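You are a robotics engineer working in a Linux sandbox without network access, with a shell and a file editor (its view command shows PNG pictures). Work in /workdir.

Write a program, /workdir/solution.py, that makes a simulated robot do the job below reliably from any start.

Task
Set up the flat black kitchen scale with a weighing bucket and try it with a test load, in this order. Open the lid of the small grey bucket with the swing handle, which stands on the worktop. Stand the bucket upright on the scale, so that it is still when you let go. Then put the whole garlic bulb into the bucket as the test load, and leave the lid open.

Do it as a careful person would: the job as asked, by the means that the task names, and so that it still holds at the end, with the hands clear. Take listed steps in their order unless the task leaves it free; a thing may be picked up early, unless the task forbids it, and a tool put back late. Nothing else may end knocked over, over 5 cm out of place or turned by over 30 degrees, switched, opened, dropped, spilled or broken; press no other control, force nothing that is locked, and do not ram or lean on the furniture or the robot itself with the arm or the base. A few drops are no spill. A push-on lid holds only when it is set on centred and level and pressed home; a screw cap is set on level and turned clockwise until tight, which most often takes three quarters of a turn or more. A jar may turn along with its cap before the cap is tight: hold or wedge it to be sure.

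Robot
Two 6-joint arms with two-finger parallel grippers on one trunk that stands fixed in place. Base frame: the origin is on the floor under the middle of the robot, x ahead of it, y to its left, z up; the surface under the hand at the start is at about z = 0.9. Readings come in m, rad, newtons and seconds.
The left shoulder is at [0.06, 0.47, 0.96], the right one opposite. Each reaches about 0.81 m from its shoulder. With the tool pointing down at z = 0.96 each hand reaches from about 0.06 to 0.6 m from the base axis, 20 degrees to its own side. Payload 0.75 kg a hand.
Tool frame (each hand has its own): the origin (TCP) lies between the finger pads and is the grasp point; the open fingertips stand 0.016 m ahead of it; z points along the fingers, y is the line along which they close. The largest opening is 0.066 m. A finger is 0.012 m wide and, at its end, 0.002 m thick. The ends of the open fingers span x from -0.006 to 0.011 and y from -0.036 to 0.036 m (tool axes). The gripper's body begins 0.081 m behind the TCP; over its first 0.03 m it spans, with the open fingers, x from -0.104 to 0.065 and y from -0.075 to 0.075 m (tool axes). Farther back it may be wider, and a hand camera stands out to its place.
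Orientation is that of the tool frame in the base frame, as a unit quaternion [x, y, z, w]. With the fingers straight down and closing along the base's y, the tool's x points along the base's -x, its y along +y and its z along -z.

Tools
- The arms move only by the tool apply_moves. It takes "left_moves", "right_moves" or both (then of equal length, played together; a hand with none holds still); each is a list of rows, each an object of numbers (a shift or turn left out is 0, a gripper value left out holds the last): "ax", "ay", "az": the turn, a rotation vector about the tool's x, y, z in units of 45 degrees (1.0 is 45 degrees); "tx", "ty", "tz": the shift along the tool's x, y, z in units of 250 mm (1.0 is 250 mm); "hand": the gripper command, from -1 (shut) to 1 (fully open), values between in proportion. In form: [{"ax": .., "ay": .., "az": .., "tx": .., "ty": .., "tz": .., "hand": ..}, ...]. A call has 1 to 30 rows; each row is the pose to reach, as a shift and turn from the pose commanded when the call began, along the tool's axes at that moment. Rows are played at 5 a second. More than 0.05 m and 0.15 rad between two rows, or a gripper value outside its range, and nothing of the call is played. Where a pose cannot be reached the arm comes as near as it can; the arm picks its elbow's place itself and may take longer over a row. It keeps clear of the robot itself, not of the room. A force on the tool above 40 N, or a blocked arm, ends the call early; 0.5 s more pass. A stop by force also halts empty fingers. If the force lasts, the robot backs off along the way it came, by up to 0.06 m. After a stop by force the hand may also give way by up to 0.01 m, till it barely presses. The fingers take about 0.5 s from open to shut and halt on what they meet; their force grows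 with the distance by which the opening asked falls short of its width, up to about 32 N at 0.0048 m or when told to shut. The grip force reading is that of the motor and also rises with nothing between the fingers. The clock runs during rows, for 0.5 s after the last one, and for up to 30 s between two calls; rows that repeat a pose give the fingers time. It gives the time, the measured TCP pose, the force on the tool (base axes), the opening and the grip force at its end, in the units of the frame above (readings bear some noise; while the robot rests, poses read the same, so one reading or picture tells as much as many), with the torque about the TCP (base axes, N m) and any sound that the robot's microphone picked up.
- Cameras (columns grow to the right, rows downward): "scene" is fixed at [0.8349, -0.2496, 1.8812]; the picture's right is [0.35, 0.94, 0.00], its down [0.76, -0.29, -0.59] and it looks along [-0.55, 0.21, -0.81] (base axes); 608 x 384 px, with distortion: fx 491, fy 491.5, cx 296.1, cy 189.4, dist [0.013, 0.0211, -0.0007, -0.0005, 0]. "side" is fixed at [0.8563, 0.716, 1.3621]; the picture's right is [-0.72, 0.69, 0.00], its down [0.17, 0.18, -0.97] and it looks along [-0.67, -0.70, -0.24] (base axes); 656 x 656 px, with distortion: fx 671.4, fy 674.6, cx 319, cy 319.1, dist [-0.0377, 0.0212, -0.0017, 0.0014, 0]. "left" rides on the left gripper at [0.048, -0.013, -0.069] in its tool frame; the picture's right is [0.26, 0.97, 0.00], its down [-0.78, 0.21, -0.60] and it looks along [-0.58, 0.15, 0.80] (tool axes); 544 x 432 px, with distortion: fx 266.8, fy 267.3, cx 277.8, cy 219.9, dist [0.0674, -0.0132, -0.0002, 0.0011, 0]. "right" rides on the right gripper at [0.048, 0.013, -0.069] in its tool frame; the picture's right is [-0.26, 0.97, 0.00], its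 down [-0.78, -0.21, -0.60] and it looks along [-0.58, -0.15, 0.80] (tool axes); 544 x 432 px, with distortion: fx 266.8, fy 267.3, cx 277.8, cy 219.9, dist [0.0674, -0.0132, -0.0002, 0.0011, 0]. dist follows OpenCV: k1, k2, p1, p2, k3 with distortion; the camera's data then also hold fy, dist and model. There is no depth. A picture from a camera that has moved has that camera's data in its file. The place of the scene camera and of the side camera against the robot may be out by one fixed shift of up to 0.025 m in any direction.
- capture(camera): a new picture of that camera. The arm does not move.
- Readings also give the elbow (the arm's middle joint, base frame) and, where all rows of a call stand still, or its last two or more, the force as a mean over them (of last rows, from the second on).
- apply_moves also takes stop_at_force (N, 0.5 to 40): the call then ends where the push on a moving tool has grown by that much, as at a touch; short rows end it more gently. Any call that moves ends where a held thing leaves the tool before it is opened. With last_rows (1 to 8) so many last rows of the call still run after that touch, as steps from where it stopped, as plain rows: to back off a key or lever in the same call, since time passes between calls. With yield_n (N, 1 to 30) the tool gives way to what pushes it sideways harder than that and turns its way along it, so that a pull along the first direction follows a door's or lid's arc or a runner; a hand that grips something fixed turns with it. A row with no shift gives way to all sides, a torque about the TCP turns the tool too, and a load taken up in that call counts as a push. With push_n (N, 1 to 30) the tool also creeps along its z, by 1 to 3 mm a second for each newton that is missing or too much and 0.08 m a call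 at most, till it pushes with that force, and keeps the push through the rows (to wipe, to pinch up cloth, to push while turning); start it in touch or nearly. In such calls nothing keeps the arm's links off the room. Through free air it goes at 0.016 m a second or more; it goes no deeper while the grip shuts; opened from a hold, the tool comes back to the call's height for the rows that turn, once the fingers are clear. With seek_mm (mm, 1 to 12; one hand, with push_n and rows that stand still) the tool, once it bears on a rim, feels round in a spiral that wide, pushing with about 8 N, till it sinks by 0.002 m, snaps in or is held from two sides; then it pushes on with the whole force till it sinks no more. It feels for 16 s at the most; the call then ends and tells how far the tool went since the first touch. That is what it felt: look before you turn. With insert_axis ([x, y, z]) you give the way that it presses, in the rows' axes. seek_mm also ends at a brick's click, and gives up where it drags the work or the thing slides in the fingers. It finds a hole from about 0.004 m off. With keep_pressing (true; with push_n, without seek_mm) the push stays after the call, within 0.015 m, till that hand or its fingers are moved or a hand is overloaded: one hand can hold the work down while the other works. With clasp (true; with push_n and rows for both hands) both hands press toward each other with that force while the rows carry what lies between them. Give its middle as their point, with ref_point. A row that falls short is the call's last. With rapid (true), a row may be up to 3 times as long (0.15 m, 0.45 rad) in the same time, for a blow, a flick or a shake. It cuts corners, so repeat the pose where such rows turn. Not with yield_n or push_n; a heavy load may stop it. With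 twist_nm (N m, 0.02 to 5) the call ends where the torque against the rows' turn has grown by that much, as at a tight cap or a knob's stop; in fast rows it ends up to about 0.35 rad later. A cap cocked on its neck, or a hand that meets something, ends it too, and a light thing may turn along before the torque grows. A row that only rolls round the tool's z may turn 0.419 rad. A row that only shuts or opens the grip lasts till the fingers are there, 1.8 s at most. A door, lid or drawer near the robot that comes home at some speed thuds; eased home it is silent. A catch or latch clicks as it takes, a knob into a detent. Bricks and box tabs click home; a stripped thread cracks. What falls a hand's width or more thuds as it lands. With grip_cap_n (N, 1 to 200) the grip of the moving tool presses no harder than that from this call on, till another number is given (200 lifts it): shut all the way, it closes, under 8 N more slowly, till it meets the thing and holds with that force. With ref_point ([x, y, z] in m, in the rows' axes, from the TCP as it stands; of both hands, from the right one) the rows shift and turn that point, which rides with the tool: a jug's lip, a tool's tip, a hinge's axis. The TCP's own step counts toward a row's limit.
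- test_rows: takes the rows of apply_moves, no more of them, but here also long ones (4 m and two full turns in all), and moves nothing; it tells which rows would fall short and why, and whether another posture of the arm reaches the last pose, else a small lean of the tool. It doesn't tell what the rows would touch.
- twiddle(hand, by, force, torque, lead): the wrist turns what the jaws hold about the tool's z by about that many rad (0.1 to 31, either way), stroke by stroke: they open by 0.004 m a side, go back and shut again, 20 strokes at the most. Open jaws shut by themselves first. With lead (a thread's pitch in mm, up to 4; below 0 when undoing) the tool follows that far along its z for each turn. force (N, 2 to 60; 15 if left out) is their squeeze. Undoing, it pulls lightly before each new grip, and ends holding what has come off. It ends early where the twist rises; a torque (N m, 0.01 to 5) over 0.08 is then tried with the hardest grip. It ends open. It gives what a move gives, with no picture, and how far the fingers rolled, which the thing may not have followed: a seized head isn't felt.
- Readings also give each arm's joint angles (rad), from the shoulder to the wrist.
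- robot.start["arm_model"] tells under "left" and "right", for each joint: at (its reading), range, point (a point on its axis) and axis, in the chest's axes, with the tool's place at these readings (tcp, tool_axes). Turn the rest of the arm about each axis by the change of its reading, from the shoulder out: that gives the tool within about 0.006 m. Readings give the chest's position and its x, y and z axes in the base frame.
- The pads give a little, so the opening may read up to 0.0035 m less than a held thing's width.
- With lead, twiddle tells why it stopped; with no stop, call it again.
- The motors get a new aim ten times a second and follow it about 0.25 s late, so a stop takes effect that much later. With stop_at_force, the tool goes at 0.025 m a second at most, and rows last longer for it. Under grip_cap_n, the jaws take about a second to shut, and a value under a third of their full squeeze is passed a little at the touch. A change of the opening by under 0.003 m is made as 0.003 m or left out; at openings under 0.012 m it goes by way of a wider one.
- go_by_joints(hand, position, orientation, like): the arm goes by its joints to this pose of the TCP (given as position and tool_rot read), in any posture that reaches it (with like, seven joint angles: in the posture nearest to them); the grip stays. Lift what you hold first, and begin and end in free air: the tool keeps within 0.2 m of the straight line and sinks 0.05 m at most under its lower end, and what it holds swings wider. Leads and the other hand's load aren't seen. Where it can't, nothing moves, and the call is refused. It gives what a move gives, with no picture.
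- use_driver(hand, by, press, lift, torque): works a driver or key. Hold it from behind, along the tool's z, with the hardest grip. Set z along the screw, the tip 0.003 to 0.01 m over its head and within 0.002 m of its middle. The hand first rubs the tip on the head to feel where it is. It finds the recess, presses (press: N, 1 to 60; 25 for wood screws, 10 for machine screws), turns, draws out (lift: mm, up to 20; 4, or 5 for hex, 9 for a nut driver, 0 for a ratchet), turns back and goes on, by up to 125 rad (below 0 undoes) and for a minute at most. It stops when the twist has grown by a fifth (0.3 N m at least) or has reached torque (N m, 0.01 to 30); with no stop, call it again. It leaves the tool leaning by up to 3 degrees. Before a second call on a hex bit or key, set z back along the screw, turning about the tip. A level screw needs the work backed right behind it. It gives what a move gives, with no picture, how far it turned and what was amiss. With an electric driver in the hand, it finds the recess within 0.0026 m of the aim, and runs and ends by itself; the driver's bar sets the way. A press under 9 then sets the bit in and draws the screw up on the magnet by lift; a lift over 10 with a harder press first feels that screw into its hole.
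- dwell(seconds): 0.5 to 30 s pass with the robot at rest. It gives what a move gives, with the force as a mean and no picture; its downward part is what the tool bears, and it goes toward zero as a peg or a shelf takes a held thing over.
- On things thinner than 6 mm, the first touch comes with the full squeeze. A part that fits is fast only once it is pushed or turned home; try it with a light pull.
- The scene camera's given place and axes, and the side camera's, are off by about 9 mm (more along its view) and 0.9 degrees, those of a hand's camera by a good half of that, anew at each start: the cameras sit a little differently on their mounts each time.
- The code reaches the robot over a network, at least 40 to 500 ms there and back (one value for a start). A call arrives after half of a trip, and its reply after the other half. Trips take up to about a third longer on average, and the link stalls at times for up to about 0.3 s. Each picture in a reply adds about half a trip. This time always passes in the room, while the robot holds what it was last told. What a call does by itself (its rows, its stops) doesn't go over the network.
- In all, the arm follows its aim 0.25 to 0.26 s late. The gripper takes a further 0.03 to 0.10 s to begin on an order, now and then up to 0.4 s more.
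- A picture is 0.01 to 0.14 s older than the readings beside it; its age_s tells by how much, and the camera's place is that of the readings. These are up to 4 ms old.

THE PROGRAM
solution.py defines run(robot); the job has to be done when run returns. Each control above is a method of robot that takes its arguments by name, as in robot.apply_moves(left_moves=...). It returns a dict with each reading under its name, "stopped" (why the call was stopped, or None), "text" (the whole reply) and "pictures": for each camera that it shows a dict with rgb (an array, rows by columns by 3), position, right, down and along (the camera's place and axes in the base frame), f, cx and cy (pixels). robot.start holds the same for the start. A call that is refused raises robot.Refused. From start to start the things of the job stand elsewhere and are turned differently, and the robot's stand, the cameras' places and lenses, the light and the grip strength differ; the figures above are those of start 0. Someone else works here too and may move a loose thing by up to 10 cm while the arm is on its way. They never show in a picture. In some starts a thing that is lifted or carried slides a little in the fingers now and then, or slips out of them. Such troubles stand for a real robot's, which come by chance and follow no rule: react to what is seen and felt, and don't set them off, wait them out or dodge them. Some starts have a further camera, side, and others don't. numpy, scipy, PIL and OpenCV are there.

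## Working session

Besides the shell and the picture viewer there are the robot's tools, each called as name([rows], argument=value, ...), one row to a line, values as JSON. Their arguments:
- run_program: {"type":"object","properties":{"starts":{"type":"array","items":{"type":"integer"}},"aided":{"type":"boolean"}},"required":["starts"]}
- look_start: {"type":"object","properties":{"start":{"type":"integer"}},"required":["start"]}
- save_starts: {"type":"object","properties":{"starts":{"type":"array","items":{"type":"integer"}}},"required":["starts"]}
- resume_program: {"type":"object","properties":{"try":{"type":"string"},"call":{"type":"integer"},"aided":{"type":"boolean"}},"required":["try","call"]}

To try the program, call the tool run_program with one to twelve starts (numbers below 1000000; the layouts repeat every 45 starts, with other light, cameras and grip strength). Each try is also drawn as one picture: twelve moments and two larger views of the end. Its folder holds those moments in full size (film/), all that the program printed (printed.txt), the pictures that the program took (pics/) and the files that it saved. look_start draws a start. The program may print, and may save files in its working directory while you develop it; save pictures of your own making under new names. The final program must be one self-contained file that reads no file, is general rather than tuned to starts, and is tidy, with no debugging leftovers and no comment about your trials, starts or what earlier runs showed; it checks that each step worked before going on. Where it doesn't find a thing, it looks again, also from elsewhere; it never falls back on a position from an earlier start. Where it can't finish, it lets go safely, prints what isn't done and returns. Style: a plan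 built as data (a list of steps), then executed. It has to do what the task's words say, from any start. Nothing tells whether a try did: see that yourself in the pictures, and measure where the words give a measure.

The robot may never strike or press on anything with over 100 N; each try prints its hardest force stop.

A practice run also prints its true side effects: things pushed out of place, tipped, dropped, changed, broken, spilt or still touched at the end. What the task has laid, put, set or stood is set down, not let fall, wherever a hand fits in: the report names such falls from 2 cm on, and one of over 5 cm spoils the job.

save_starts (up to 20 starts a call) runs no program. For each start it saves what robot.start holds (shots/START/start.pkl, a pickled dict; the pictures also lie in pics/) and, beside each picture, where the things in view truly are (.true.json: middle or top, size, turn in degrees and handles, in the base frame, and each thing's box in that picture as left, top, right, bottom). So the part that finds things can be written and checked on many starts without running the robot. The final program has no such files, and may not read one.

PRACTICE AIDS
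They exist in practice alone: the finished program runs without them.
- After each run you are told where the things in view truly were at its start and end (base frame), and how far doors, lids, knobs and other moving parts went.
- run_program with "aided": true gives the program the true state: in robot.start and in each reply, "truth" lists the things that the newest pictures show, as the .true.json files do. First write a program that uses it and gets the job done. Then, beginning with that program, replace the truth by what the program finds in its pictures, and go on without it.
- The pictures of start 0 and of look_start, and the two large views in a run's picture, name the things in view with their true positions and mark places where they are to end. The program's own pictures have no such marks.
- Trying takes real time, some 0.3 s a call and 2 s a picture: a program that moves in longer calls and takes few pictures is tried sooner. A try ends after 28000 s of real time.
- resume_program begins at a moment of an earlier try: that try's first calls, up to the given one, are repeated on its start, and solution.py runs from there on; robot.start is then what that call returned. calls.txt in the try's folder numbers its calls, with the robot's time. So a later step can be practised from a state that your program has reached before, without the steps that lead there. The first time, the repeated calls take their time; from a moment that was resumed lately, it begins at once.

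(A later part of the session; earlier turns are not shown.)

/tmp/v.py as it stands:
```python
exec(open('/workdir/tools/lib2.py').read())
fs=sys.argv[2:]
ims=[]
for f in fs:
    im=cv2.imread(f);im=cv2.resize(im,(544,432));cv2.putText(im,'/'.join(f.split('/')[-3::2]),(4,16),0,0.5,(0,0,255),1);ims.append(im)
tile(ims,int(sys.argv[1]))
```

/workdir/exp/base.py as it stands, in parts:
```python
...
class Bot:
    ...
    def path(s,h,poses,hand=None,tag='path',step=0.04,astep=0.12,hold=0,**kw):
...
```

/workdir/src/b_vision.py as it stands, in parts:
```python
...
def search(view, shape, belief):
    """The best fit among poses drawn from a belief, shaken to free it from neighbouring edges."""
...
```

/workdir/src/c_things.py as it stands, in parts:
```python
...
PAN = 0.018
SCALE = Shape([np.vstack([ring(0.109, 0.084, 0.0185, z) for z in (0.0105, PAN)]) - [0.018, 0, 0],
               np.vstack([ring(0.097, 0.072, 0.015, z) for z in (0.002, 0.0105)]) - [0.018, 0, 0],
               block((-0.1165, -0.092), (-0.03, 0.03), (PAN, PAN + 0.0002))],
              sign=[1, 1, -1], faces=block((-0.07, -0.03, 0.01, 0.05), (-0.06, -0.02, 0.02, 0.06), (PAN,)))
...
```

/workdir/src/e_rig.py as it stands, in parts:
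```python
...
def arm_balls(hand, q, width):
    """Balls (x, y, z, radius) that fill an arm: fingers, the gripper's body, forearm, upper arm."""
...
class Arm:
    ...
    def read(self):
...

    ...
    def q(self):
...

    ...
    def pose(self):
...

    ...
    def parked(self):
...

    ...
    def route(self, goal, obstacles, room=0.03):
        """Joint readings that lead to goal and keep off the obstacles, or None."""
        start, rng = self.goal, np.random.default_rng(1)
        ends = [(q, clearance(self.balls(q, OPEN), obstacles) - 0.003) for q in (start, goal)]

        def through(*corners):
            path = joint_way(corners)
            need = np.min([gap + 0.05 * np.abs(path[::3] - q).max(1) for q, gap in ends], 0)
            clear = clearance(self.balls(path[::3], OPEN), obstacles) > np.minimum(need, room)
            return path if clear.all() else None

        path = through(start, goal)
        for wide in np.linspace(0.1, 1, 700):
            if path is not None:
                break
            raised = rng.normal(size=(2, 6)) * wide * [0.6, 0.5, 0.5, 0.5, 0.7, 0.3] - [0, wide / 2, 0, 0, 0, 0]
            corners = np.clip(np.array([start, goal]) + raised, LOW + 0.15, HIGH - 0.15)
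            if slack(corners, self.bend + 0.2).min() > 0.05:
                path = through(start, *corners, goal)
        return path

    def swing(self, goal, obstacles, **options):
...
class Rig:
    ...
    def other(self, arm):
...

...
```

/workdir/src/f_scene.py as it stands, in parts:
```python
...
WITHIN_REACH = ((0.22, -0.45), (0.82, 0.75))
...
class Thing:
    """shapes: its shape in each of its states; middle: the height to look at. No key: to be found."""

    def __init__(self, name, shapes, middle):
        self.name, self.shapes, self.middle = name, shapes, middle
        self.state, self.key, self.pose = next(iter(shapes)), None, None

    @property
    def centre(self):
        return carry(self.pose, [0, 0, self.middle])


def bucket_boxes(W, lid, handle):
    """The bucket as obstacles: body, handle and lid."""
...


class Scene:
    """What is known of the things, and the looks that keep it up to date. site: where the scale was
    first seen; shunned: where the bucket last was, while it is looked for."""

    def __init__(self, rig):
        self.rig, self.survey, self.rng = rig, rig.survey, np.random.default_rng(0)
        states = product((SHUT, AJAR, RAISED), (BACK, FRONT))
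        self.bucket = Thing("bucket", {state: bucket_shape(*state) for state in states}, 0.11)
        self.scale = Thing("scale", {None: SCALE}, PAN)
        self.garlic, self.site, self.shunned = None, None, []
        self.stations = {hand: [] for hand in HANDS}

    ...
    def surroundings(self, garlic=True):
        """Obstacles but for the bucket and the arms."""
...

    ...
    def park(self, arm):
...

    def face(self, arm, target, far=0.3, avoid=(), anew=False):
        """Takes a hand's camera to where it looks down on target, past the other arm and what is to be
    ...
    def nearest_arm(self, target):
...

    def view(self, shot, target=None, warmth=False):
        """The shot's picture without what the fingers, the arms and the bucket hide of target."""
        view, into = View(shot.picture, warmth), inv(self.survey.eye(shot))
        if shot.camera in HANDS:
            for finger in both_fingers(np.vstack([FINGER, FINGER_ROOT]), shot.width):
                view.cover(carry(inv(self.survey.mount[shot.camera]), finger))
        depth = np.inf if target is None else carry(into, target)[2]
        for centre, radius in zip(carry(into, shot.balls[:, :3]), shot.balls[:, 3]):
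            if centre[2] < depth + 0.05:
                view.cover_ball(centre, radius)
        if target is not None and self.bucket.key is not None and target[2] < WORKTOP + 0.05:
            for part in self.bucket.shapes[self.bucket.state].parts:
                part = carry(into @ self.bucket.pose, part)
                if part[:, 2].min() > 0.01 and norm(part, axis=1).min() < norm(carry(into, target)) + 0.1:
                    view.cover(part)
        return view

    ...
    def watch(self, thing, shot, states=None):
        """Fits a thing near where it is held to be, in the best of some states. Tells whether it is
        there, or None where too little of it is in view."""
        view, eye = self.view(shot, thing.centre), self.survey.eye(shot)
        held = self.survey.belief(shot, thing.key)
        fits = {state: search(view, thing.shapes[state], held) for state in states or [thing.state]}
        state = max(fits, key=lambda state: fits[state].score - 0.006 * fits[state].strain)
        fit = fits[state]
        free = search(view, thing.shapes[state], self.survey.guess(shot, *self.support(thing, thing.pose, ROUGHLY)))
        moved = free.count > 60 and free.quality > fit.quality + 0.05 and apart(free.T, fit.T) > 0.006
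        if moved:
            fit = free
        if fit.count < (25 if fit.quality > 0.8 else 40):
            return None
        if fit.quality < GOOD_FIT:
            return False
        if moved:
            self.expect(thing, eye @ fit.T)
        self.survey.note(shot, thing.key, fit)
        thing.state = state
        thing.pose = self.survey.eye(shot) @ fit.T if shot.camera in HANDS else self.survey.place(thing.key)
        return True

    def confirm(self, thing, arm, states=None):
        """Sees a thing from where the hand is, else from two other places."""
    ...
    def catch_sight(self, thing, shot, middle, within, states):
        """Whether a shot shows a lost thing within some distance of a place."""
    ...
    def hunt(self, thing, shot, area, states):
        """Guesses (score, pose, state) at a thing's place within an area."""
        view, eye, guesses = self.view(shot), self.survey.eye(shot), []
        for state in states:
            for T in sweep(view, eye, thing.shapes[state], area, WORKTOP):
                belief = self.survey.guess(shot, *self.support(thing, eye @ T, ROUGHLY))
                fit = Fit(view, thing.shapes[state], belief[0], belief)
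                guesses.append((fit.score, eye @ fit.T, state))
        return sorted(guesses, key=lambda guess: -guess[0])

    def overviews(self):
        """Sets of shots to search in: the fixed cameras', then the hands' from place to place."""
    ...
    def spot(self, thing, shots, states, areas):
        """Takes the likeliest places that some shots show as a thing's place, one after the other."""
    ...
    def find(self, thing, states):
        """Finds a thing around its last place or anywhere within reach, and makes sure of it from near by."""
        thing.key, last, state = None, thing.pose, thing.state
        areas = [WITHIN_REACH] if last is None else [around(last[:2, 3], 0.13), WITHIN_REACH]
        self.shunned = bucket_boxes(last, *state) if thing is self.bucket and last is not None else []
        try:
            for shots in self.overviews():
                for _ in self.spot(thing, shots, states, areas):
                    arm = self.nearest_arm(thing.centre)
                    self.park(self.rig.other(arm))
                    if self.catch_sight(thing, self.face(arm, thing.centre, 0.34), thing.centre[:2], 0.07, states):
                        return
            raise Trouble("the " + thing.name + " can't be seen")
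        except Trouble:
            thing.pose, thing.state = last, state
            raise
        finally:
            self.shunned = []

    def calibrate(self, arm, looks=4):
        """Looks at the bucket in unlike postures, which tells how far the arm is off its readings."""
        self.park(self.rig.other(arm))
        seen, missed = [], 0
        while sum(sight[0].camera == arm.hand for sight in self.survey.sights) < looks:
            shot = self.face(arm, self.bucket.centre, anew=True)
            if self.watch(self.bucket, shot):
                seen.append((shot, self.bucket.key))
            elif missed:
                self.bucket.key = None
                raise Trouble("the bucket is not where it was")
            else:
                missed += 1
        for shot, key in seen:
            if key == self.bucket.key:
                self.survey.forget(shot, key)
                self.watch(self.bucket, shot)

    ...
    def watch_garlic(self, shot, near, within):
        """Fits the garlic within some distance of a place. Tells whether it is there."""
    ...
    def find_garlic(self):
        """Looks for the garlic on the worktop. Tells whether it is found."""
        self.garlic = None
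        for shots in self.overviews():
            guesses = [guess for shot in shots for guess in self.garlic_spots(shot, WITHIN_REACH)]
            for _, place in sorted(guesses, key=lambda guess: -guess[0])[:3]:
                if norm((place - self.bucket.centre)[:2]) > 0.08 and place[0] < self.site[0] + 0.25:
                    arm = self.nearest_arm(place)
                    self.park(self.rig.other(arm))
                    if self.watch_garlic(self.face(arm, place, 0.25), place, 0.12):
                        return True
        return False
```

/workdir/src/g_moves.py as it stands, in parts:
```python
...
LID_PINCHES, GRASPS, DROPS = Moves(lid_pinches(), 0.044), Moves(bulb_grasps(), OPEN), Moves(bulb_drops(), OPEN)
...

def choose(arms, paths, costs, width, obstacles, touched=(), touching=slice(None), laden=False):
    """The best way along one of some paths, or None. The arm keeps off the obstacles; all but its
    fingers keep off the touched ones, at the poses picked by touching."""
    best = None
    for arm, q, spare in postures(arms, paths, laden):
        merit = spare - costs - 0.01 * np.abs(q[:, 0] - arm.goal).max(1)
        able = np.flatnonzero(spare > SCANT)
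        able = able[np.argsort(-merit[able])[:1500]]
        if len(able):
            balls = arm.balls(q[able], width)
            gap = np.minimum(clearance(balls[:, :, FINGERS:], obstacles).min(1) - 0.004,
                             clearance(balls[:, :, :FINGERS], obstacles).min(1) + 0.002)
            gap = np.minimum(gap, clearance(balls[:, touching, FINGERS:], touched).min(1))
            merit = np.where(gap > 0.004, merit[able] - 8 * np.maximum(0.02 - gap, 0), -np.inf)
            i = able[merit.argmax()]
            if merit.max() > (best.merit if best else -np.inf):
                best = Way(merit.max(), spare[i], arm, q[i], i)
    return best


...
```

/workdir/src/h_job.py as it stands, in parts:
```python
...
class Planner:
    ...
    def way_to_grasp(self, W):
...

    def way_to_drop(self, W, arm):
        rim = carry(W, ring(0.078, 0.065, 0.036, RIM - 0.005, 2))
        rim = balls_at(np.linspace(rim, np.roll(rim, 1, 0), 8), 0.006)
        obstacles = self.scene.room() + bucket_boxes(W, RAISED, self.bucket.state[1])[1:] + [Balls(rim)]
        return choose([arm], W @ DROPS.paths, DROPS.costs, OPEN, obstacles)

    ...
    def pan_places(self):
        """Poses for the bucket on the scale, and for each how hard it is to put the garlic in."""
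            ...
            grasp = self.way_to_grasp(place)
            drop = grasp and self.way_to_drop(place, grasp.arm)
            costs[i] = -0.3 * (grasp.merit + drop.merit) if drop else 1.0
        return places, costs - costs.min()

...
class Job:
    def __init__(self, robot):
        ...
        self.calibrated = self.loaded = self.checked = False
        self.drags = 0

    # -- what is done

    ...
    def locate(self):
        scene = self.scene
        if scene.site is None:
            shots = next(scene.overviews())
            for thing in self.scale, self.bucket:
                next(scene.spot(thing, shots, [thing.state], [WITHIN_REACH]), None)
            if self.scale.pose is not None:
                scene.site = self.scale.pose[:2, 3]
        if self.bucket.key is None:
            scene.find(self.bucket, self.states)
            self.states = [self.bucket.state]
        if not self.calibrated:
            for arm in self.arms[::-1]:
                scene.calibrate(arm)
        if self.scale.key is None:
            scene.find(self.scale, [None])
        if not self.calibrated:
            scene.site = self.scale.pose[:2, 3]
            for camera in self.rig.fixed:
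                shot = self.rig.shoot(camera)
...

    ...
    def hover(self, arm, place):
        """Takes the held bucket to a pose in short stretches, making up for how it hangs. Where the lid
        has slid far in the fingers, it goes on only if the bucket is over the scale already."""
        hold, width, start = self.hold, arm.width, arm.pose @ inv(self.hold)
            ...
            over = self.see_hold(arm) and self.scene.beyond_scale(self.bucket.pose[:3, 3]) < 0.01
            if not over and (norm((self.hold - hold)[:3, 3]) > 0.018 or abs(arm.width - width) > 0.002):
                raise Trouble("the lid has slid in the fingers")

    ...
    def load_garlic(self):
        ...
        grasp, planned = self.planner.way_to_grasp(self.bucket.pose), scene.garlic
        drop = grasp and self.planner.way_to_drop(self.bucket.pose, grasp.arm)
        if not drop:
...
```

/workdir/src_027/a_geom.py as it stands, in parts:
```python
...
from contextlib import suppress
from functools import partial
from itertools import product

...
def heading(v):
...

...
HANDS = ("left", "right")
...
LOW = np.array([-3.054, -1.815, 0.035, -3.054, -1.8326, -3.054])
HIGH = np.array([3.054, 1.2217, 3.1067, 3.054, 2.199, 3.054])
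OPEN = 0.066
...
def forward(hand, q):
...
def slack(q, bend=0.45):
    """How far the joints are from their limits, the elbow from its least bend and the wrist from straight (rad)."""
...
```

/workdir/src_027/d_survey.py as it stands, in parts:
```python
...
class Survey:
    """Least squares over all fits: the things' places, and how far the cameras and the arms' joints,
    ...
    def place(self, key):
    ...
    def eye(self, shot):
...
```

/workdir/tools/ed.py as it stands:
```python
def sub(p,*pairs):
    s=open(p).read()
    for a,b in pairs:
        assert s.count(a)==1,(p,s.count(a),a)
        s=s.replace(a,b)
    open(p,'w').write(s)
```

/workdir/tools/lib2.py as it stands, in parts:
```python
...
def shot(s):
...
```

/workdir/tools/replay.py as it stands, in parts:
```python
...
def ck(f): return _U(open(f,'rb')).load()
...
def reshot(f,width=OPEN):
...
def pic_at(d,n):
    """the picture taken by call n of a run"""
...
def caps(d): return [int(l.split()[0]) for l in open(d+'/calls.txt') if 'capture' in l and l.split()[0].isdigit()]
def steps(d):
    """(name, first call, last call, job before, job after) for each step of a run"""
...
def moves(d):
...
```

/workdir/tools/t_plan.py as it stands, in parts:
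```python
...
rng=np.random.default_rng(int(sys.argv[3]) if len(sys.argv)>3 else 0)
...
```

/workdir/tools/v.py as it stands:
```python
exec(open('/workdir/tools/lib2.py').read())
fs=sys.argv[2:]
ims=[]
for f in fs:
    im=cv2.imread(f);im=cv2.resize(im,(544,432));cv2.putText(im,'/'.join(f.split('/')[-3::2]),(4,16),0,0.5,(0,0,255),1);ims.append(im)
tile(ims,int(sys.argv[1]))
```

```bash
cd /workdir && grep "scale" runs/032_start70/log.txt | head -5; grep "watch scale" runs/032_start67/log.txt | head -6; python3 - <<'E'
exec(open('/workdir/tools/replay.py').read())
print([(n,pic_at('runs/032_start70',n)[-13:]) for n in caps('runs/032_start70') if 25<n<36])
print([(n,pic_at('runs/032_start67',n)[-13:]) for n in caps('runs/032_start67') if 20<n<40])
E
```

```text
   #31 watch scale left OK 0.78/127/1 0.78/127/1 moved 0.5
   #32 watch scale scene FEW 0.90/24/1 0.92/24/0 moved 0.0
   #33 watch scale side OK 0.82/114/3 0.83/113/1 moved 1.4
stand the bucket on the scale
stand the bucket on the scale
   #25 watch scale right NO 0.29/94/0 0.29/94/0 moved 0.0
   #31 watch scale right NO 0.17/110/1 0.17/110/1 moved 0.0
   #33 watch scale right NO 0.25/128/0 0.25/128/0 moved 0.0
   #36 watch scale left OK 0.90/136/1 0.90/136/1 moved 0.8
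   #37 watch scale scene OK 0.92/60/1 0.92/60/0 moved 0.4
   #159 watch scale right OK 0.90/82/1 0.90/82/1 moved 2.1
[(27, '/036_left.png'), (28, '037_scene.png'), (29, '/038_side.png'), (31, '/040_left.png'), (32, '041_scene.png'), (33, '/042_side.png'), (34, '043_scene.png'), (35, '/044_side.png')]
[(21, '/026_left.png'), (22, '027_scene.png'), (25, '031_right.png'), (28, '035_right.png'), (29, '036_scene.png'), (31, '038_right.png'), (33, '041_right.png'), (36, '/045_left.png'), (37, '046_scene.png'), (38, '047_scene.png')]
```

```bash
cd /workdir && A=runs/032_start70/pics; B=runs/032_start67/pics; python3 tools/v.py 3 $A/040_left.png $A/041_scene.png $A/042_side.png $B/027_scene.png $B/031_right.png $B/038_right.png
```

```text
(no output)
```

View /workdir/view/a.png

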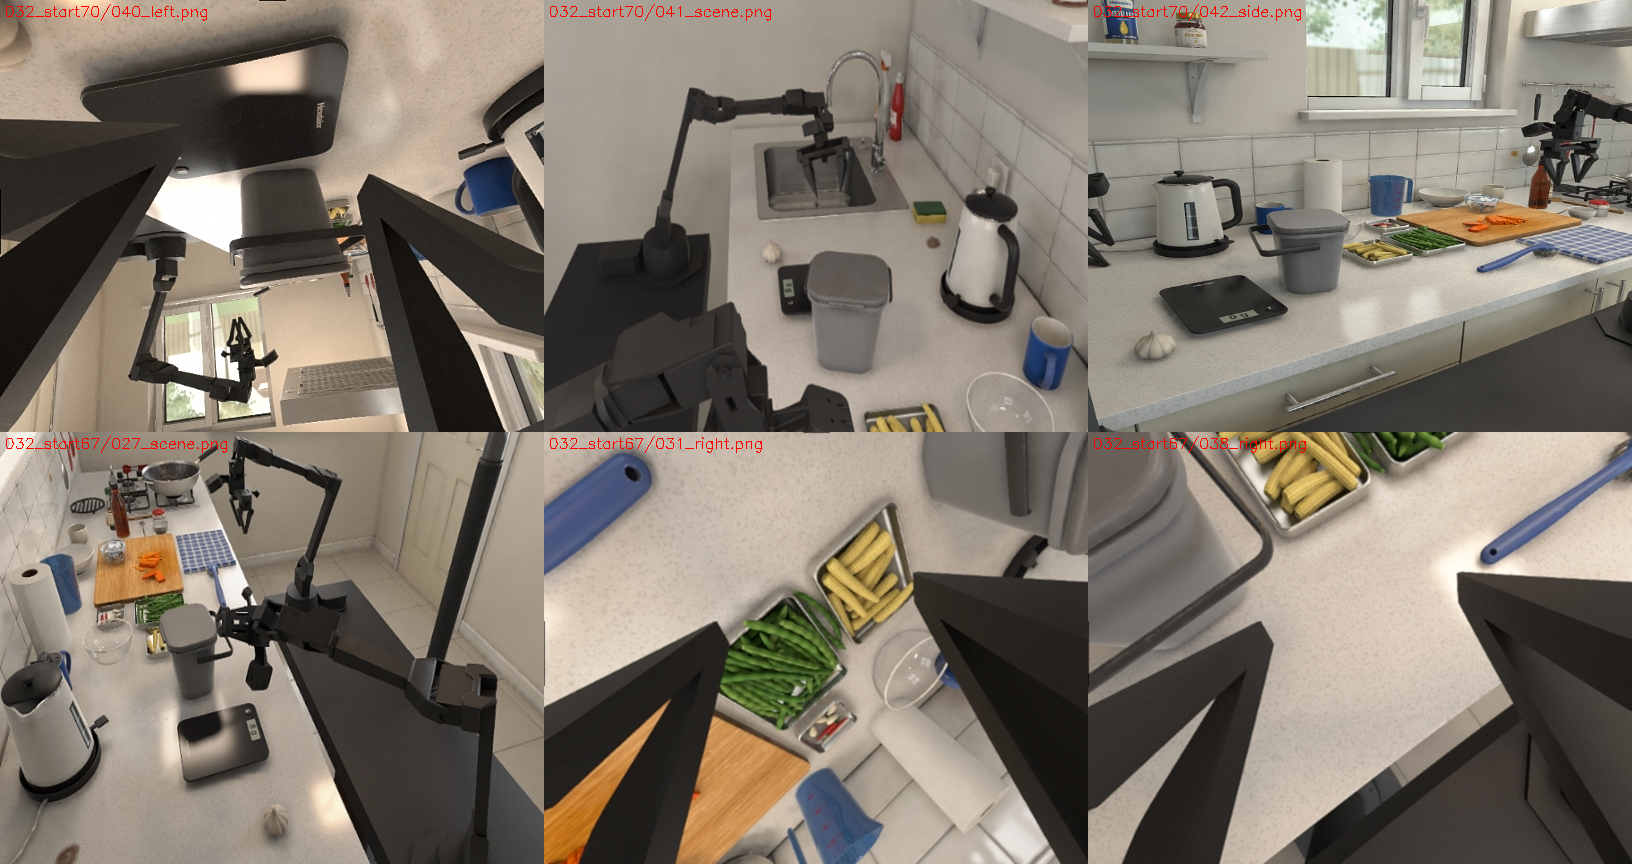

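```bash
cd /workdir && cat > exp/t_spot.py <<'E'
exec(open('/workdir/tools/replay.py').read())
import re
class FakeRig: survey=Survey();arms={}
def cases():
    seen={}
    for d in sorted(glob.glob('shots/*'))+sorted(glob.glob('runs/*_start*')):
        s=int(re.search(r'(\d+)$',d)[1])
        if s%45<35 and os.path.exists(d+'/pics/000_scene.png') and not d.startswith(('runs/029','runs/030','runs/028')): seen.setdefault(s,d)
    return sorted(seen.items())
HOME=np.array([0,-.335,1.585,0,1.9,0]);BALLS=np.vstack([arm_balls(h,HOME,OPEN) for h in HANDS])
if __name__=='__main__':
  k=int(sys.argv[1]);what=sys.argv[2]
  for s,d in cases()[k::2]:
    T=shot(s%45)[1];sc=Scene(FakeRig);out=[]
    thing=getattr(sc,what);true=np.array(T['kitchen scale pan']['top'] if 'top' in T['kitchen scale pan'] else T['kitchen scale pan']['centre'])[:2] if what=='scale' else np.array(T['food waste caddy']['centre'][:2])
    for cam in 'scene','side':
        sh=reshot(d+'/pics/000_%s.png'%cam)._replace(balls=BALLS)
        G=sc.hunt(thing,sh,WITHIN_REACH,[thing.state])
        good=[g[0] for g in G if norm(g[1][:2,3]-true)<.08];bad=[g[0] for g in G if norm(g[1][:2,3]-true)>=.08]
        a,b=max(good+[0]),max(bad+[0])
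        if a<b+.1: out.append('%s %.2f/%.2f'%(cam,a,b))
    if out: print(s,*out,end='; ',flush=True)
E
export OMP_NUM_THREADS=1; time (python3 exp/t_spot.py 0 scale > /tmp/a & python3 exp/t_spot.py 1 scale > /tmp/b; wait); cat /tmp/a /tmp/b
```

```text
2 side 0.55/0.48; 10 side 0.57/0.47; 16 side 0.30/0.31; 18 side 0.49/0.48; 28 side 0.00/0.37; 30 side 0.00/0.38; 56 side 0.00/0.42; 64 side 0.00/0.32; 70 scene 0.00/0.39; 5 side 0.38/0.39; 11 side 0.00/0.31; 21 side 0.00/0.38; 25 side 0.00/0.37; 29 side 0.00/0.31; 47 side 0.60/0.51; 49 side 0.30/0.49; 55 scene 0.20/0.24; 67 scene 0.00/0.34; 
real	3m56.331s
user	7m36.721s
sys	0m2.301s
```

```bash
cd /workdir && python3 - <<'E'
exec(open('/workdir/tools/replay.py').read())
d='runs/032_start71'
for m in moves(d):
    if 146<m[0]<162: print(m[0],m[1],np.round(forward(m[1],m[2])[:3,3],3),round(m[4],3))
# garlic routes of recent runs: replan from checkpoints
for d in sorted(glob.glob('runs/031_*'))+['runs/032_start71']:
    a=[s for s in steps(d) if s[0].startswith('put')][0][1]
    n,T,job=ck(d+'/ck%03d.pkl'%a);p=job.planner
    g=p.way_to_grasp(job.bucket.pose);dr=p.way_to_drop(job.bucket.pose,g.arm);arm=g.arm
    arm.goal=g.q[3];arm.load=.032;G=job.scene.garlic;job.scene.garlic=None
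    obst=job.scene.surroundings()+bucket_boxes(job.bucket.pose,*job.bucket.state)
    path=arm.route(dr.q[0],obst);P=forward(arm.hand,path)[:,:3,3]-[job.scene.site[0],job.scene.site[1],.9]
    print(d[5:],'len %.2f'%norm(np.diff(P,axis=0),axis=1).sum(),'dq',np.round(dr.q[0]-g.q[3],1),'start',np.round(P[0],2),'xmin %.2f zmax %.2f'%(P[:,0].min(),P[:,2].max()),'end z %.2f'%P[-1,2])
E
```

```text
147 left [0.536 0.273 0.967] 0.066
148 left [0.537 0.272 0.97 ] 0.066
149 left [0.536 0.273 0.968] 0.066
150 left [0.551 0.285 0.927] 0.066
151 left [0.55  0.286 0.923] 0.054
152 left [0.55  0.285 1.   ] 0.054
153 left [0.55  0.184 1.21 ] 0.054
154 left [0.55  0.181 1.211] 0.066
155 left [0.549 0.181 1.212] 0.0
156 left [0.632 0.111 1.177] 0.0
158 left [0.66  0.105 1.147] 0.0
159 left [0.662 0.105 1.143] 0.0
160 left [0.663 0.108 1.123] 0.0
161 left [0.663 0.108 1.123] 0.066
031_start50 len 0.36 dq [ 0.3 -0.  -0.2  0.6 -0.9 -2.3] start [-0.07  0.29  0.12] xmin -0.07 zmax 0.31 end z 0.28
031_start51 len 0.92 dq [ 0.6  0.1 -0.6 -0.4  0.2  0.1] start [0.   0.25 0.11] xmin -0.08 zmax 0.52 end z 0.29
031_start57 len 0.34 dq [ 0.1  0.5 -1.   0.1  0.   2.8] start [-0.18  0.17  0.11] xmin -0.18 zmax 0.31 end z 0.29
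031_start58 len 0.60 dq [ 0.7 -0.3 -0.1 -0.9 -0.2 -1.1] start [0.05 0.19 0.12] xmin -0.02 zmax 0.44 end z 0.28
031_start59 len 0.57 dq [ 0.2 -0.2 -0.1  0.1 -0.4 -2.1] start [-0.02  0.17  0.11] xmin -0.09 zmax 0.36 end z 0.29
031_start60 len 0.63 dq [ 0.3  0.4 -0.9  2.1 -2.1 -1.6] start [-0.19  0.09  0.11] xmin -0.20 zmax 0.39 end z 0.28
031_start61 len 0.61 dq [ 0.3  0.4 -0.9 -0.5 -0.1  2.7] start [-0.14  0.2   0.11] xmin -0.19 zmax 0.30 end z 0.28
031_start62 len 0.69 dq [ 0.7 -0.2 -0.1 -0.9 -0.4 -3.8] start [-0.02  0.2   0.11] xmin -0.08 zmax 0.48 end z 0.29
031_start63 len 1.00 dq [ 0.5  0.  -0.2 -1.  -0.5 -1.8] start [-0.02  0.22  0.1 ] xmin -0.11 zmax 0.56 end z 0.29
031_start64 len 0.93 dq [ 0.5  0.3 -0.8 -0.3  0.2 -0.3] start [-0.06  0.28  0.11] xmin -0.14 zmax 0.52 end z 0.29
031_start65 len 0.39 dq [-0.   0.4 -0.9 -0.5 -0.1  2.7] start [-0.2   0.11  0.11] xmin -0.23 zmax 0.33 end z 0.28
031_start66 len 0.39 dq [ 0.2  0.2 -0.5 -0.7 -0.8  2. ] start [-0.17  0.24  0.11] xmin -0.17 zmax 0.31 end z 0.28
032_start71 len 0.74 dq [ 0.2  0.1 -0.3 -0.3 -0.7  2.7] start [-0.12  0.18  0.11] xmin -0.18 zmax 0.43 end z 0.27
```

```bash
cd /workdir && cat > /tmp/e.py <<'E'
exec(open('tools/ed.py').read())
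sub('src/f_scene.py',
('''    """shapes: its shape in each of its states; middle: the height to look at. No key: to be found."""

    def __init__(self, name, shapes, middle):
        self.name, self.shapes, self.middle = name, shapes, middle
''','''    """shapes: its shape in each of its states; middle: the height to look at; facing: its likely
    heading, which settles it where both ends look alike. No key: to be found."""

    def __init__(self, name, shapes, middle, facing=None):
        self.name, self.shapes, self.middle, self.facing = name, shapes, middle, facing
'''),
('''Thing("scale", {None: SCALE}, PAN)''','''Thing("scale", {None: SCALE}, PAN, facing=0.0)'''),
('''        thing.pose = self.survey.eye(shot) @ fit.T if shot.camera in HANDS else self.survey.place(thing.key)
''','''        thing.pose = self.survey.eye(shot) @ fit.T if shot.camera in HANDS else self.survey.place(thing.key)
        thing.facing = heading(thing.pose[:3, 0])
'''),
('''                guesses.append((fit.score, eye @ fit.T, state))
''','''                turned = 0 if thing.facing is None else 1 - np.cos(heading((eye @ fit.T)[:3, 0]) - thing.facing)
                guesses.append((fit.score - 0.04 * turned, eye @ fit.T, state))
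'''),
('''    """What is known of the things, and the looks that keep it up to date. site: where the scale was
    first seen; shunned: where the bucket last was, while it is looked for."""''',
'''    """What is known of the things, and the looks that keep it up to date. site: where the scale was
    first found; shunned: where the bucket last was, while it is looked for."""'''))
sub('src/h_job.py',
('''        if scene.site is None:
            shots = next(scene.overviews())
            for thing in self.scale, self.bucket:
                next(scene.spot(thing, shots, [thing.state], [WITHIN_REACH]), None)
            if self.scale.pose is not None:
                scene.site = self.scale.pose[:2, 3]
        if self.bucket.key is None:
            scene.find(self.bucket, self.states)
            self.states = [self.bucket.state]
        if not self.calibrated:
            for arm in self.arms[::-1]:
                scene.calibrate(arm)
        if self.scale.key is None:
            scene.find(self.scale, [None])
        if not self.calibrated:
            scene.site = self.scale.pose[:2, 3]
''','''        if self.bucket.pose is None:
            next(scene.spot(self.bucket, next(scene.overviews()), self.states, [WITHIN_REACH]), None)
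        if self.bucket.key is None:
            scene.find(self.bucket, self.states)
            self.states = [self.bucket.state]
        if self.scale.key is None:
            scene.find(self.scale, [None])
        if not self.calibrated:
            scene.site = self.scale.pose[:2, 3]
            for arm in self.arms[::-1]:
                scene.calibrate(arm)
            scene.confirm(self.scale, self.arms[0])
            scene.site = self.scale.pose[:2, 3]
'''),
('''        """Takes the held bucket to a pose in short stretches, making up for how it hangs. Where the lid
        has slid far in the fingers, it goes on only if the bucket is over the scale already."""''',
'''        """Takes the held bucket to a pose in short stretches, making up for how it hangs. Where the lid
        slides far in the fingers before the bucket is over the scale, it has to be taken anew."""'''),
('''            if not over and (norm((self.hold - hold)[:3, 3]) > 0.018 or abs(arm.width - width) > 0.002):
                raise''','''            slid = norm((self.hold - hold)[:3, 3]) > 0.018 or arm.width < width - 0.002
            if slid and not over and (self.slides < 3 or k < 2):
                self.slides += 1
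                raise'''),
('''        self.drags = 0

    # -- what''','''        self.drags = self.slides = 0

    # -- what'''))
E
python3 /tmp/e.py; grep -n "HANDS =" src/a_geom.py; sed -n 30,144p src/a_geom.py | grep -n "def " 
```

```text
101:HANDS = ("left", "right")
10:def frame(R, p=(0, 0, 0)):
16:def shift(*p):
20:def carry(T, points):
25:def step(x):
30:def twist(T):
39:def backed(T, by, up=0.0):
43:def blend(A, B, t):
47:def standing(x, y, yaw, z):
51:def heading(v):
55:def lean(T):
59:def apart(A, B):
65:def tool(azimuth, tilt, roll=0.0):
81:def links(hand, q):
92:def forward(hand, q):
96:def inverse(hand, T, bent):
111:def slack(q, bend=0.45):
```

```bash
cd /workdir && cat > /tmp/e.py <<'E'
exec(open('tools/ed.py').read())
sub('src/f_scene.py',
('''        while sum(sight[0].camera == arm.hand for sight in self.survey.sights) < looks:''',
'''        while sum(shot.camera == arm.hand and key != self.scale.key for shot, key, *_ in self.survey.sights) < looks:'''),
('''    def view(self, shot,''','''    def look_at(self, target, far):
        """A shot of a place by the nearer hand, with the other one parked."""
        arm = self.nearest_arm(target)
        self.park(self.rig.other(arm))
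        return self.face(arm, target, far)

    def view(self, shot,'''),
('''                    arm = self.nearest_arm(thing.centre)
                    self.park(self.rig.other(arm))
                    if self.catch_sight(thing, self.face(arm, thing.centre, 0.34), thing.centre[:2], 0.07, states):
''','''                    if self.catch_sight(thing, self.look_at(thing.centre, 0.34), thing.centre[:2], 0.07, states):
'''),
('''                    arm = self.nearest_arm(place)
                    self.park(self.rig.other(arm))
                    if self.watch_garlic(self.face(arm, place, 0.25), place, 0.12):
''','''                    if self.watch_garlic(self.look_at(place, 0.25), place, 0.12):
'''))
sub('src/h_job.py',
('''            scene.confirm(self.scale, self.arms[0])
''','''            shot = scene.look_at(self.scale.centre, 0.3)
            if not scene.watch(self.scale, shot):
                scene.confirm(self.scale, self.rig.arms[shot.camera])
'''),
('''    def way_to_drop(self, W, arm):
''','''    def way_to_drop(self, W, grasp):
'''),
('''        return choose([arm], W @ DROPS.paths, DROPS.costs, OPEN, obstacles)''',
'''        return choose([grasp.arm], W @ DROPS.paths, DROPS.costs, OPEN, obstacles, start=grasp.q[-1])'''),
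('''self.way_to_drop(place, grasp.arm)''','''self.way_to_drop(place, grasp)'''),
('''self.planner.way_to_drop(self.bucket.pose, grasp.arm)''','''self.planner.way_to_drop(self.bucket.pose, grasp)'''))
sub('src/g_moves.py',
('''touching=slice(None), laden=False):''','''touching=slice(None), laden=False, start=None):'''),
('''    fingers keep off the touched ones, at the poses picked by touching."""''',
'''    fingers keep off the touched ones, at the poses picked by touching. start: the joint readings that
    it is to keep near to."""'''),
('''        merit = spare - costs - 0.01 * np.abs(q[:, 0] - arm.goal).max(1)
''','''        near, weight = (arm.goal, 0.01) if start is None else (start, 0.03)
        merit = spare - costs - weight * np.abs(q[:, 0] - near).max(1)
'''))
sub('src/e_rig.py',
('''        """Joint readings that lead to goal and keep off the obstacles, or None."""''',
'''        """Joint readings that lead to goal and keep off the obstacles, or None. With a load it is the
        shortest and lowest of several ways."""'''),
('''        path = through(start, goal)
        for wide in np.linspace(0.1, 1, 700):
            if path is not None:
                break
            raised = rng.normal(size=(2, 6)) * wide * [0.6, 0.5, 0.5, 0.5, 0.7, 0.3] - [0, wide / 2, 0, 0, 0, 0]
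            corners = np.clip(np.array([start, goal]) + raised, LOW + 0.15, HIGH - 0.15)
            if slack(corners, self.bend + 0.2).min() > 0.05:
                path = through(start, *corners, goal)
        return path
''','''        def ways():
            yield through(start, goal)
            for wide in np.linspace(0.1, 1, 700):
                raised = rng.normal(size=(2, 6)) * wide * [0.6, 0.5, 0.5, 0.5, 0.7, 0.3] - [0, wide / 2, 0, 0, 0, 0]
                corners = np.clip(np.array([start, goal]) + raised, LOW + 0.15, HIGH - 0.15)
                if slack(corners, self.bend + 0.2).min() > 0.05:
                    yield through(start, *corners, goal)

        def sweep_of(path):
            places = forward(self.hand, path)[:, :3, 3]
            return norm(np.diff(places, axis=0), axis=1).sum() + places[:, 2].max()

        free = (path for path in ways() if path is not None)
        return min(islice(free, 25 if self.load else 1), key=sweep_of, default=None)
'''))
sub('src/a_geom.py',('from itertools import product','from itertools import islice, product'),('from functools import partial\n',''))
E
python3 /tmp/e.py; grep -n "partial" src/*; grep -n "way_to_drop" tools/*.py | cut -c1-200; cat > exp/t_groute.py <<'E'
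exec(open('/workdir/tools/replay.py').read())
for d in sorted(glob.glob('runs/031_*'))+['runs/032_start71']:
    a=[s for s in steps(d) if s[0].startswith('put')][0][1]
    n,T,job=ck(d+'/ck%03d.pkl'%a);p=job.planner
    g=p.way_to_grasp(job.bucket.pose);dr=p.way_to_drop(job.bucket.pose,g);arm=g.arm
    arm.goal=g.q[3];arm.load=.032;G=job.scene.garlic;job.scene.garlic=None
    obst=job.scene.surroundings()+bucket_boxes(job.bucket.pose,*job.bucket.state);t=time.time()
    path=arm.route(dr.q[0],obst);P=forward(arm.hand,path)[:,:3,3]-[job.scene.site[0],job.scene.site[1],.9]
    print(d[5:],'len %.2f'%norm(np.diff(P,axis=0),axis=1).sum(),'dq',np.round(dr.q[0]-g.q[3],1),'start',np.round(P[0],2),'xmin %.2f zmax %.2f'%(P[:,0].min(),P[:,2].max()),'drop z %.3f'%DROPS.paths[dr.index,2,2,3],'%.1fs'%(time.time()-t))
E
OMP_NUM_THREADS=1 python3 exp/t_groute.py
```

```text
src/a_geom.py:35:rx, ry, rz = (partial(about, axis) for axis in range(3))
tools/t_plan.py:38:                a=job.planner.way_to_grasp(job.bucket.pose);b=a and job.planner.way_to_drop(job.bucket.pose,a.arm)Traceback (most recent call last):
  File "/workdir/exp/t_groute.py", line 1, in <module>
    exec(open('/workdir/tools/replay.py').read())
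    ~~~~^^^^^^^^^^^^^^^^^^^^^^^^^^^^^^^^^^^^^^^^^
  File "<string>", line 1, in <module>
  File "<string>", line 2, in <module>
  File "/workdir/src/a_geom.py", line 35, in <module>
    rx, ry, rz = (partial(about, axis) for axis in range(3))
    ^^^^^^^^^^
  File "/workdir/src/a_geom.py", line 35, in <genexpr>
    rx, ry, rz = (partial(about, axis) for axis in range(3))
                  ^^^^^^^
NameError: name 'partial' is not defined
```

```bash
cd /workdir && sed -i 's/^from itertools import islice, product/from functools import partial\nfrom itertools import islice, product/' src/a_geom.py && sed -i 's/way_to_drop(job.bucket.pose,a.arm)/way_to_drop(job.bucket.pose,a)/' tools/t_plan.py && OMP_NUM_THREADS=1 python3 exp/t_groute.py; cat tools/t_plan.py
```

```text
031_start50 len 0.39 dq [ 0.6 -0.1 -0.1 -1.2 -1.1 -0.4] start [-0.07  0.29  0.12] xmin -0.07 zmax 0.30 drop z 0.211 0.0s
031_start51 len 0.69 dq [ 0.6  0.1 -0.6 -0.4  0.2  0.1] start [0.02 0.24 0.12] xmin -0.05 zmax 0.43 drop z 0.185 0.4s
031_start57 len 0.34 dq [ 0.3  0.6 -1.1 -0.3  0.2  0.1] start [-0.18  0.17  0.11] xmin -0.18 zmax 0.29 drop z 0.185 0.0s
031_start58 len 0.68 dq [ 0.7 -0.3 -0.1 -0.9 -0.2 -1.1] start [0.05 0.19 0.11] xmin -0.20 zmax 0.30 drop z 0.185 0.4s
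031_start59 len 0.30 dq [ 0.2 -0.2 -0.1  0.1 -0.4  1. ] start [-0.02  0.16  0.11] xmin -0.02 zmax 0.29 drop z 0.185 0.1s
031_start60 len 0.33 dq [ 0.3  0.4 -0.9 -1.   0.  -1.6] start [-0.18  0.1   0.11] xmin -0.19 zmax 0.31 drop z 0.211 0.2s
031_start61 len 0.58 dq [ 0.3  0.4 -0.9 -0.4 -0.1 -0.4] start [-0.13  0.2   0.11] xmin -0.23 zmax 0.28 drop z 0.211 0.2s
031_start62 len 0.70 dq [ 0.7 -0.2 -0.1 -0.9 -0.4 -0.7] start [-0.02  0.2   0.11] xmin -0.25 zmax 0.39 drop z 0.185 0.3s
031_start63 len 0.73 dq [ 0.5  0.  -0.2 -1.  -0.5 -1.8] start [-0.03  0.2   0.1 ] xmin -0.34 zmax 0.29 drop z 0.224 0.4s
031_start64 len 0.62 dq [ 0.5  0.3 -0.8 -0.3  0.2 -0.3] start [-0.05  0.27  0.11] xmin -0.12 zmax 0.43 drop z 0.185 0.3s
031_start65 len 0.33 dq [-0.   0.4 -0.9 -0.5 -0.1 -0.4] start [-0.2   0.12  0.12] xmin -0.21 zmax 0.30 drop z 0.211 0.1s
031_start66 len 0.45 dq [-0.1  0.1 -0.3  1.  -1.1  0.2] start [-0.16  0.25  0.11] xmin -0.16 zmax 0.32 drop z 0.224 0.1s
032_start71 len 0.35 dq [ 0.2  0.  -0.3 -0.4 -0.8 -0.5] start [-0.12  0.17  0.1 ] xmin -0.18 zmax 0.27 drop z 0.224 0.2s
exec(open('tools/lib2.py').read())
import io,contextlib
LOG=[]
class Fake:
    def __init__(s): s.start={'pictures':{'scene':0}}
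def put(R,h,q,w):
    T=forward(h,q);R.update({h+'_position':T[:3,3],h+'_tool_rot':Rotation.from_matrix(T[:3,:3]).as_quat(),h+'_joint angles':np.insert(q,2,0),h+'_width':w})
def init(s,robot):
    s.readings={};s.survey=Survey();s.fixed=['scene']
    for h in HANDS:
        put(s.readings,h,np.array([0,-.335,1.587,0,1.9,0]),.066);k=SENSE[h];a,r=unit([-.578,-k*.155,.801]),unit([-k*.259,.966,0]);r=unit(r-a*(a@r));s.survey.mount[h]=frame(np.column_stack([r,np.cross(a,r),a]),[.047,k*.0132,-.0695])
    s.arms={h:Arm(s,h) for h in HANDS}
Rig.__init__=init;Rig.shoot=lambda s,c:None
def play(s,path,pace=.04,rest=0,grip=None,**o):
    if path[-1][4]*s.goal[4]<0: LOG.append('~')
    s.goal=path[-1];put(s.rig.readings,s.hand,s.goal,s.width if grip is None else grip)
Arm.play=play;Arm.jump=lambda s,q:None
Arm.grip=lambda s,w,**o:put(s.rig.readings,s.hand,s.goal,w if w or not o else .054 if o['grip_cap_n']<100 else .012)
def watch(s,t,shot,states=None):
    if states and STEP[0] in('swing_handle','pry_lid','raise_lid'): t.state=states[-1]
    return True
Scene.watch=watch;Job.see_hold=lambda s,a:True;Job.check_catch=lambda s,a:setattr(s.bucket,'state',(max(AJAR,s.bucket.state[0]),s.bucket.state[1]));Scene.watch_garlic=Scene.pale_patch=lambda s,*a:True
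STEP=[0];ap=Job.approach
NAMES={id(SWINGS):'A',id(PRIES):'B',id(LIFTS):'C',id(LID_PINCHES):'D',id(HANDLE_PINCHES[BACK]):'E',id(HANDLE_PINCHES[FRONT]):'Ef'}
def approach(s,m,w):
    if w: LOG.append('%s%s%s(%.2f%s)'%(NAMES[id(m)],w.arm.hand[0],'+-'[int(w.q[0,4]<0)],w.merit,' e%.2f'%w.q[:,2].min() if m is LID_PINCHES else ''))
    return ap(s,m,w)
Job.approach=approach
def go(W,S,g):
    job=Job(Fake());sc=job.scene;sc.site=S[:2,3];sc.expect(sc.scale,S);sc.expect(sc.bucket,W);sc.garlic=g;job.calibrated=True;tries=Counter();del LOG[:]
    while True:
        st=next((x for x in PLAN if not x.done(job)),None)
        if st is None: return True
        if tries[st.what]==4: return False
        tries[st.what]+=1;STEP[0]=st.do.__name__;job.states=[job.bucket.state]
        try:
            if STEP[0]=='load_garlic':
                a=job.planner.way_to_grasp(job.bucket.pose);b=a and job.planner.way_to_drop(job.bucket.pose,a)
                if b: LOG.append('F(%.2f) G(%.2f z%.3f)'%(a.merit,b.merit,DROPS.paths[b.index,2,2,3]))
            if STEP[0]=='check_result':
                a=job.planner.way_to(PEEKS);LOG.append('P'+(a.arm.hand[0]+'%.2f'%a.merit if a else '?'))
            st.do(job)
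            if STEP[0] in('drag_bucket','carry_bucket'): P=job.bucket.pose;LOG.append('->%.2f,%.2f,%d'%(*(P[:2,3]-sc.site),heading(P[:3,1])/DEG))
        except Trouble as t: LOG.append('!'+str(t))
rng=np.random.default_rng(int(sys.argv[3]) if len(sys.argv)>3 else 0)
for s in range(int(sys.argv[1]),int(sys.argv[2])):
    d,T=shot(s%35);c=T['food waste caddy'];W=standing(*c['centre'][:2],(c['yaw']+180)*DEG,.9);S=standing(*T['kitchen scale pan']['top'][:2],0,.9);g=np.r_[T['garlic bulb']['centre'][:2],.92]
    if s>=35:
        while True:
            X=standing(*(W[:2,3]+rng.uniform(-.07,.07,2)),rng.uniform(0,7),.9);o=X[:2,3]-S[:2,3]
            if -.16<o[0]<.13 and -.33<o[1]<-.165: break
        W=X;g[:2]+=rng.uniform(-.05,.05,2);g[1]=max(g[1],S[1,3]+.12)
    t=time.time();ok=go(W,S,g);print(s,'OK' if ok else 'FAIL','tab%d'%(heading(W[:3,1])/DEG),*LOG,'%ds'%(time.time()-t),flush=True)
```

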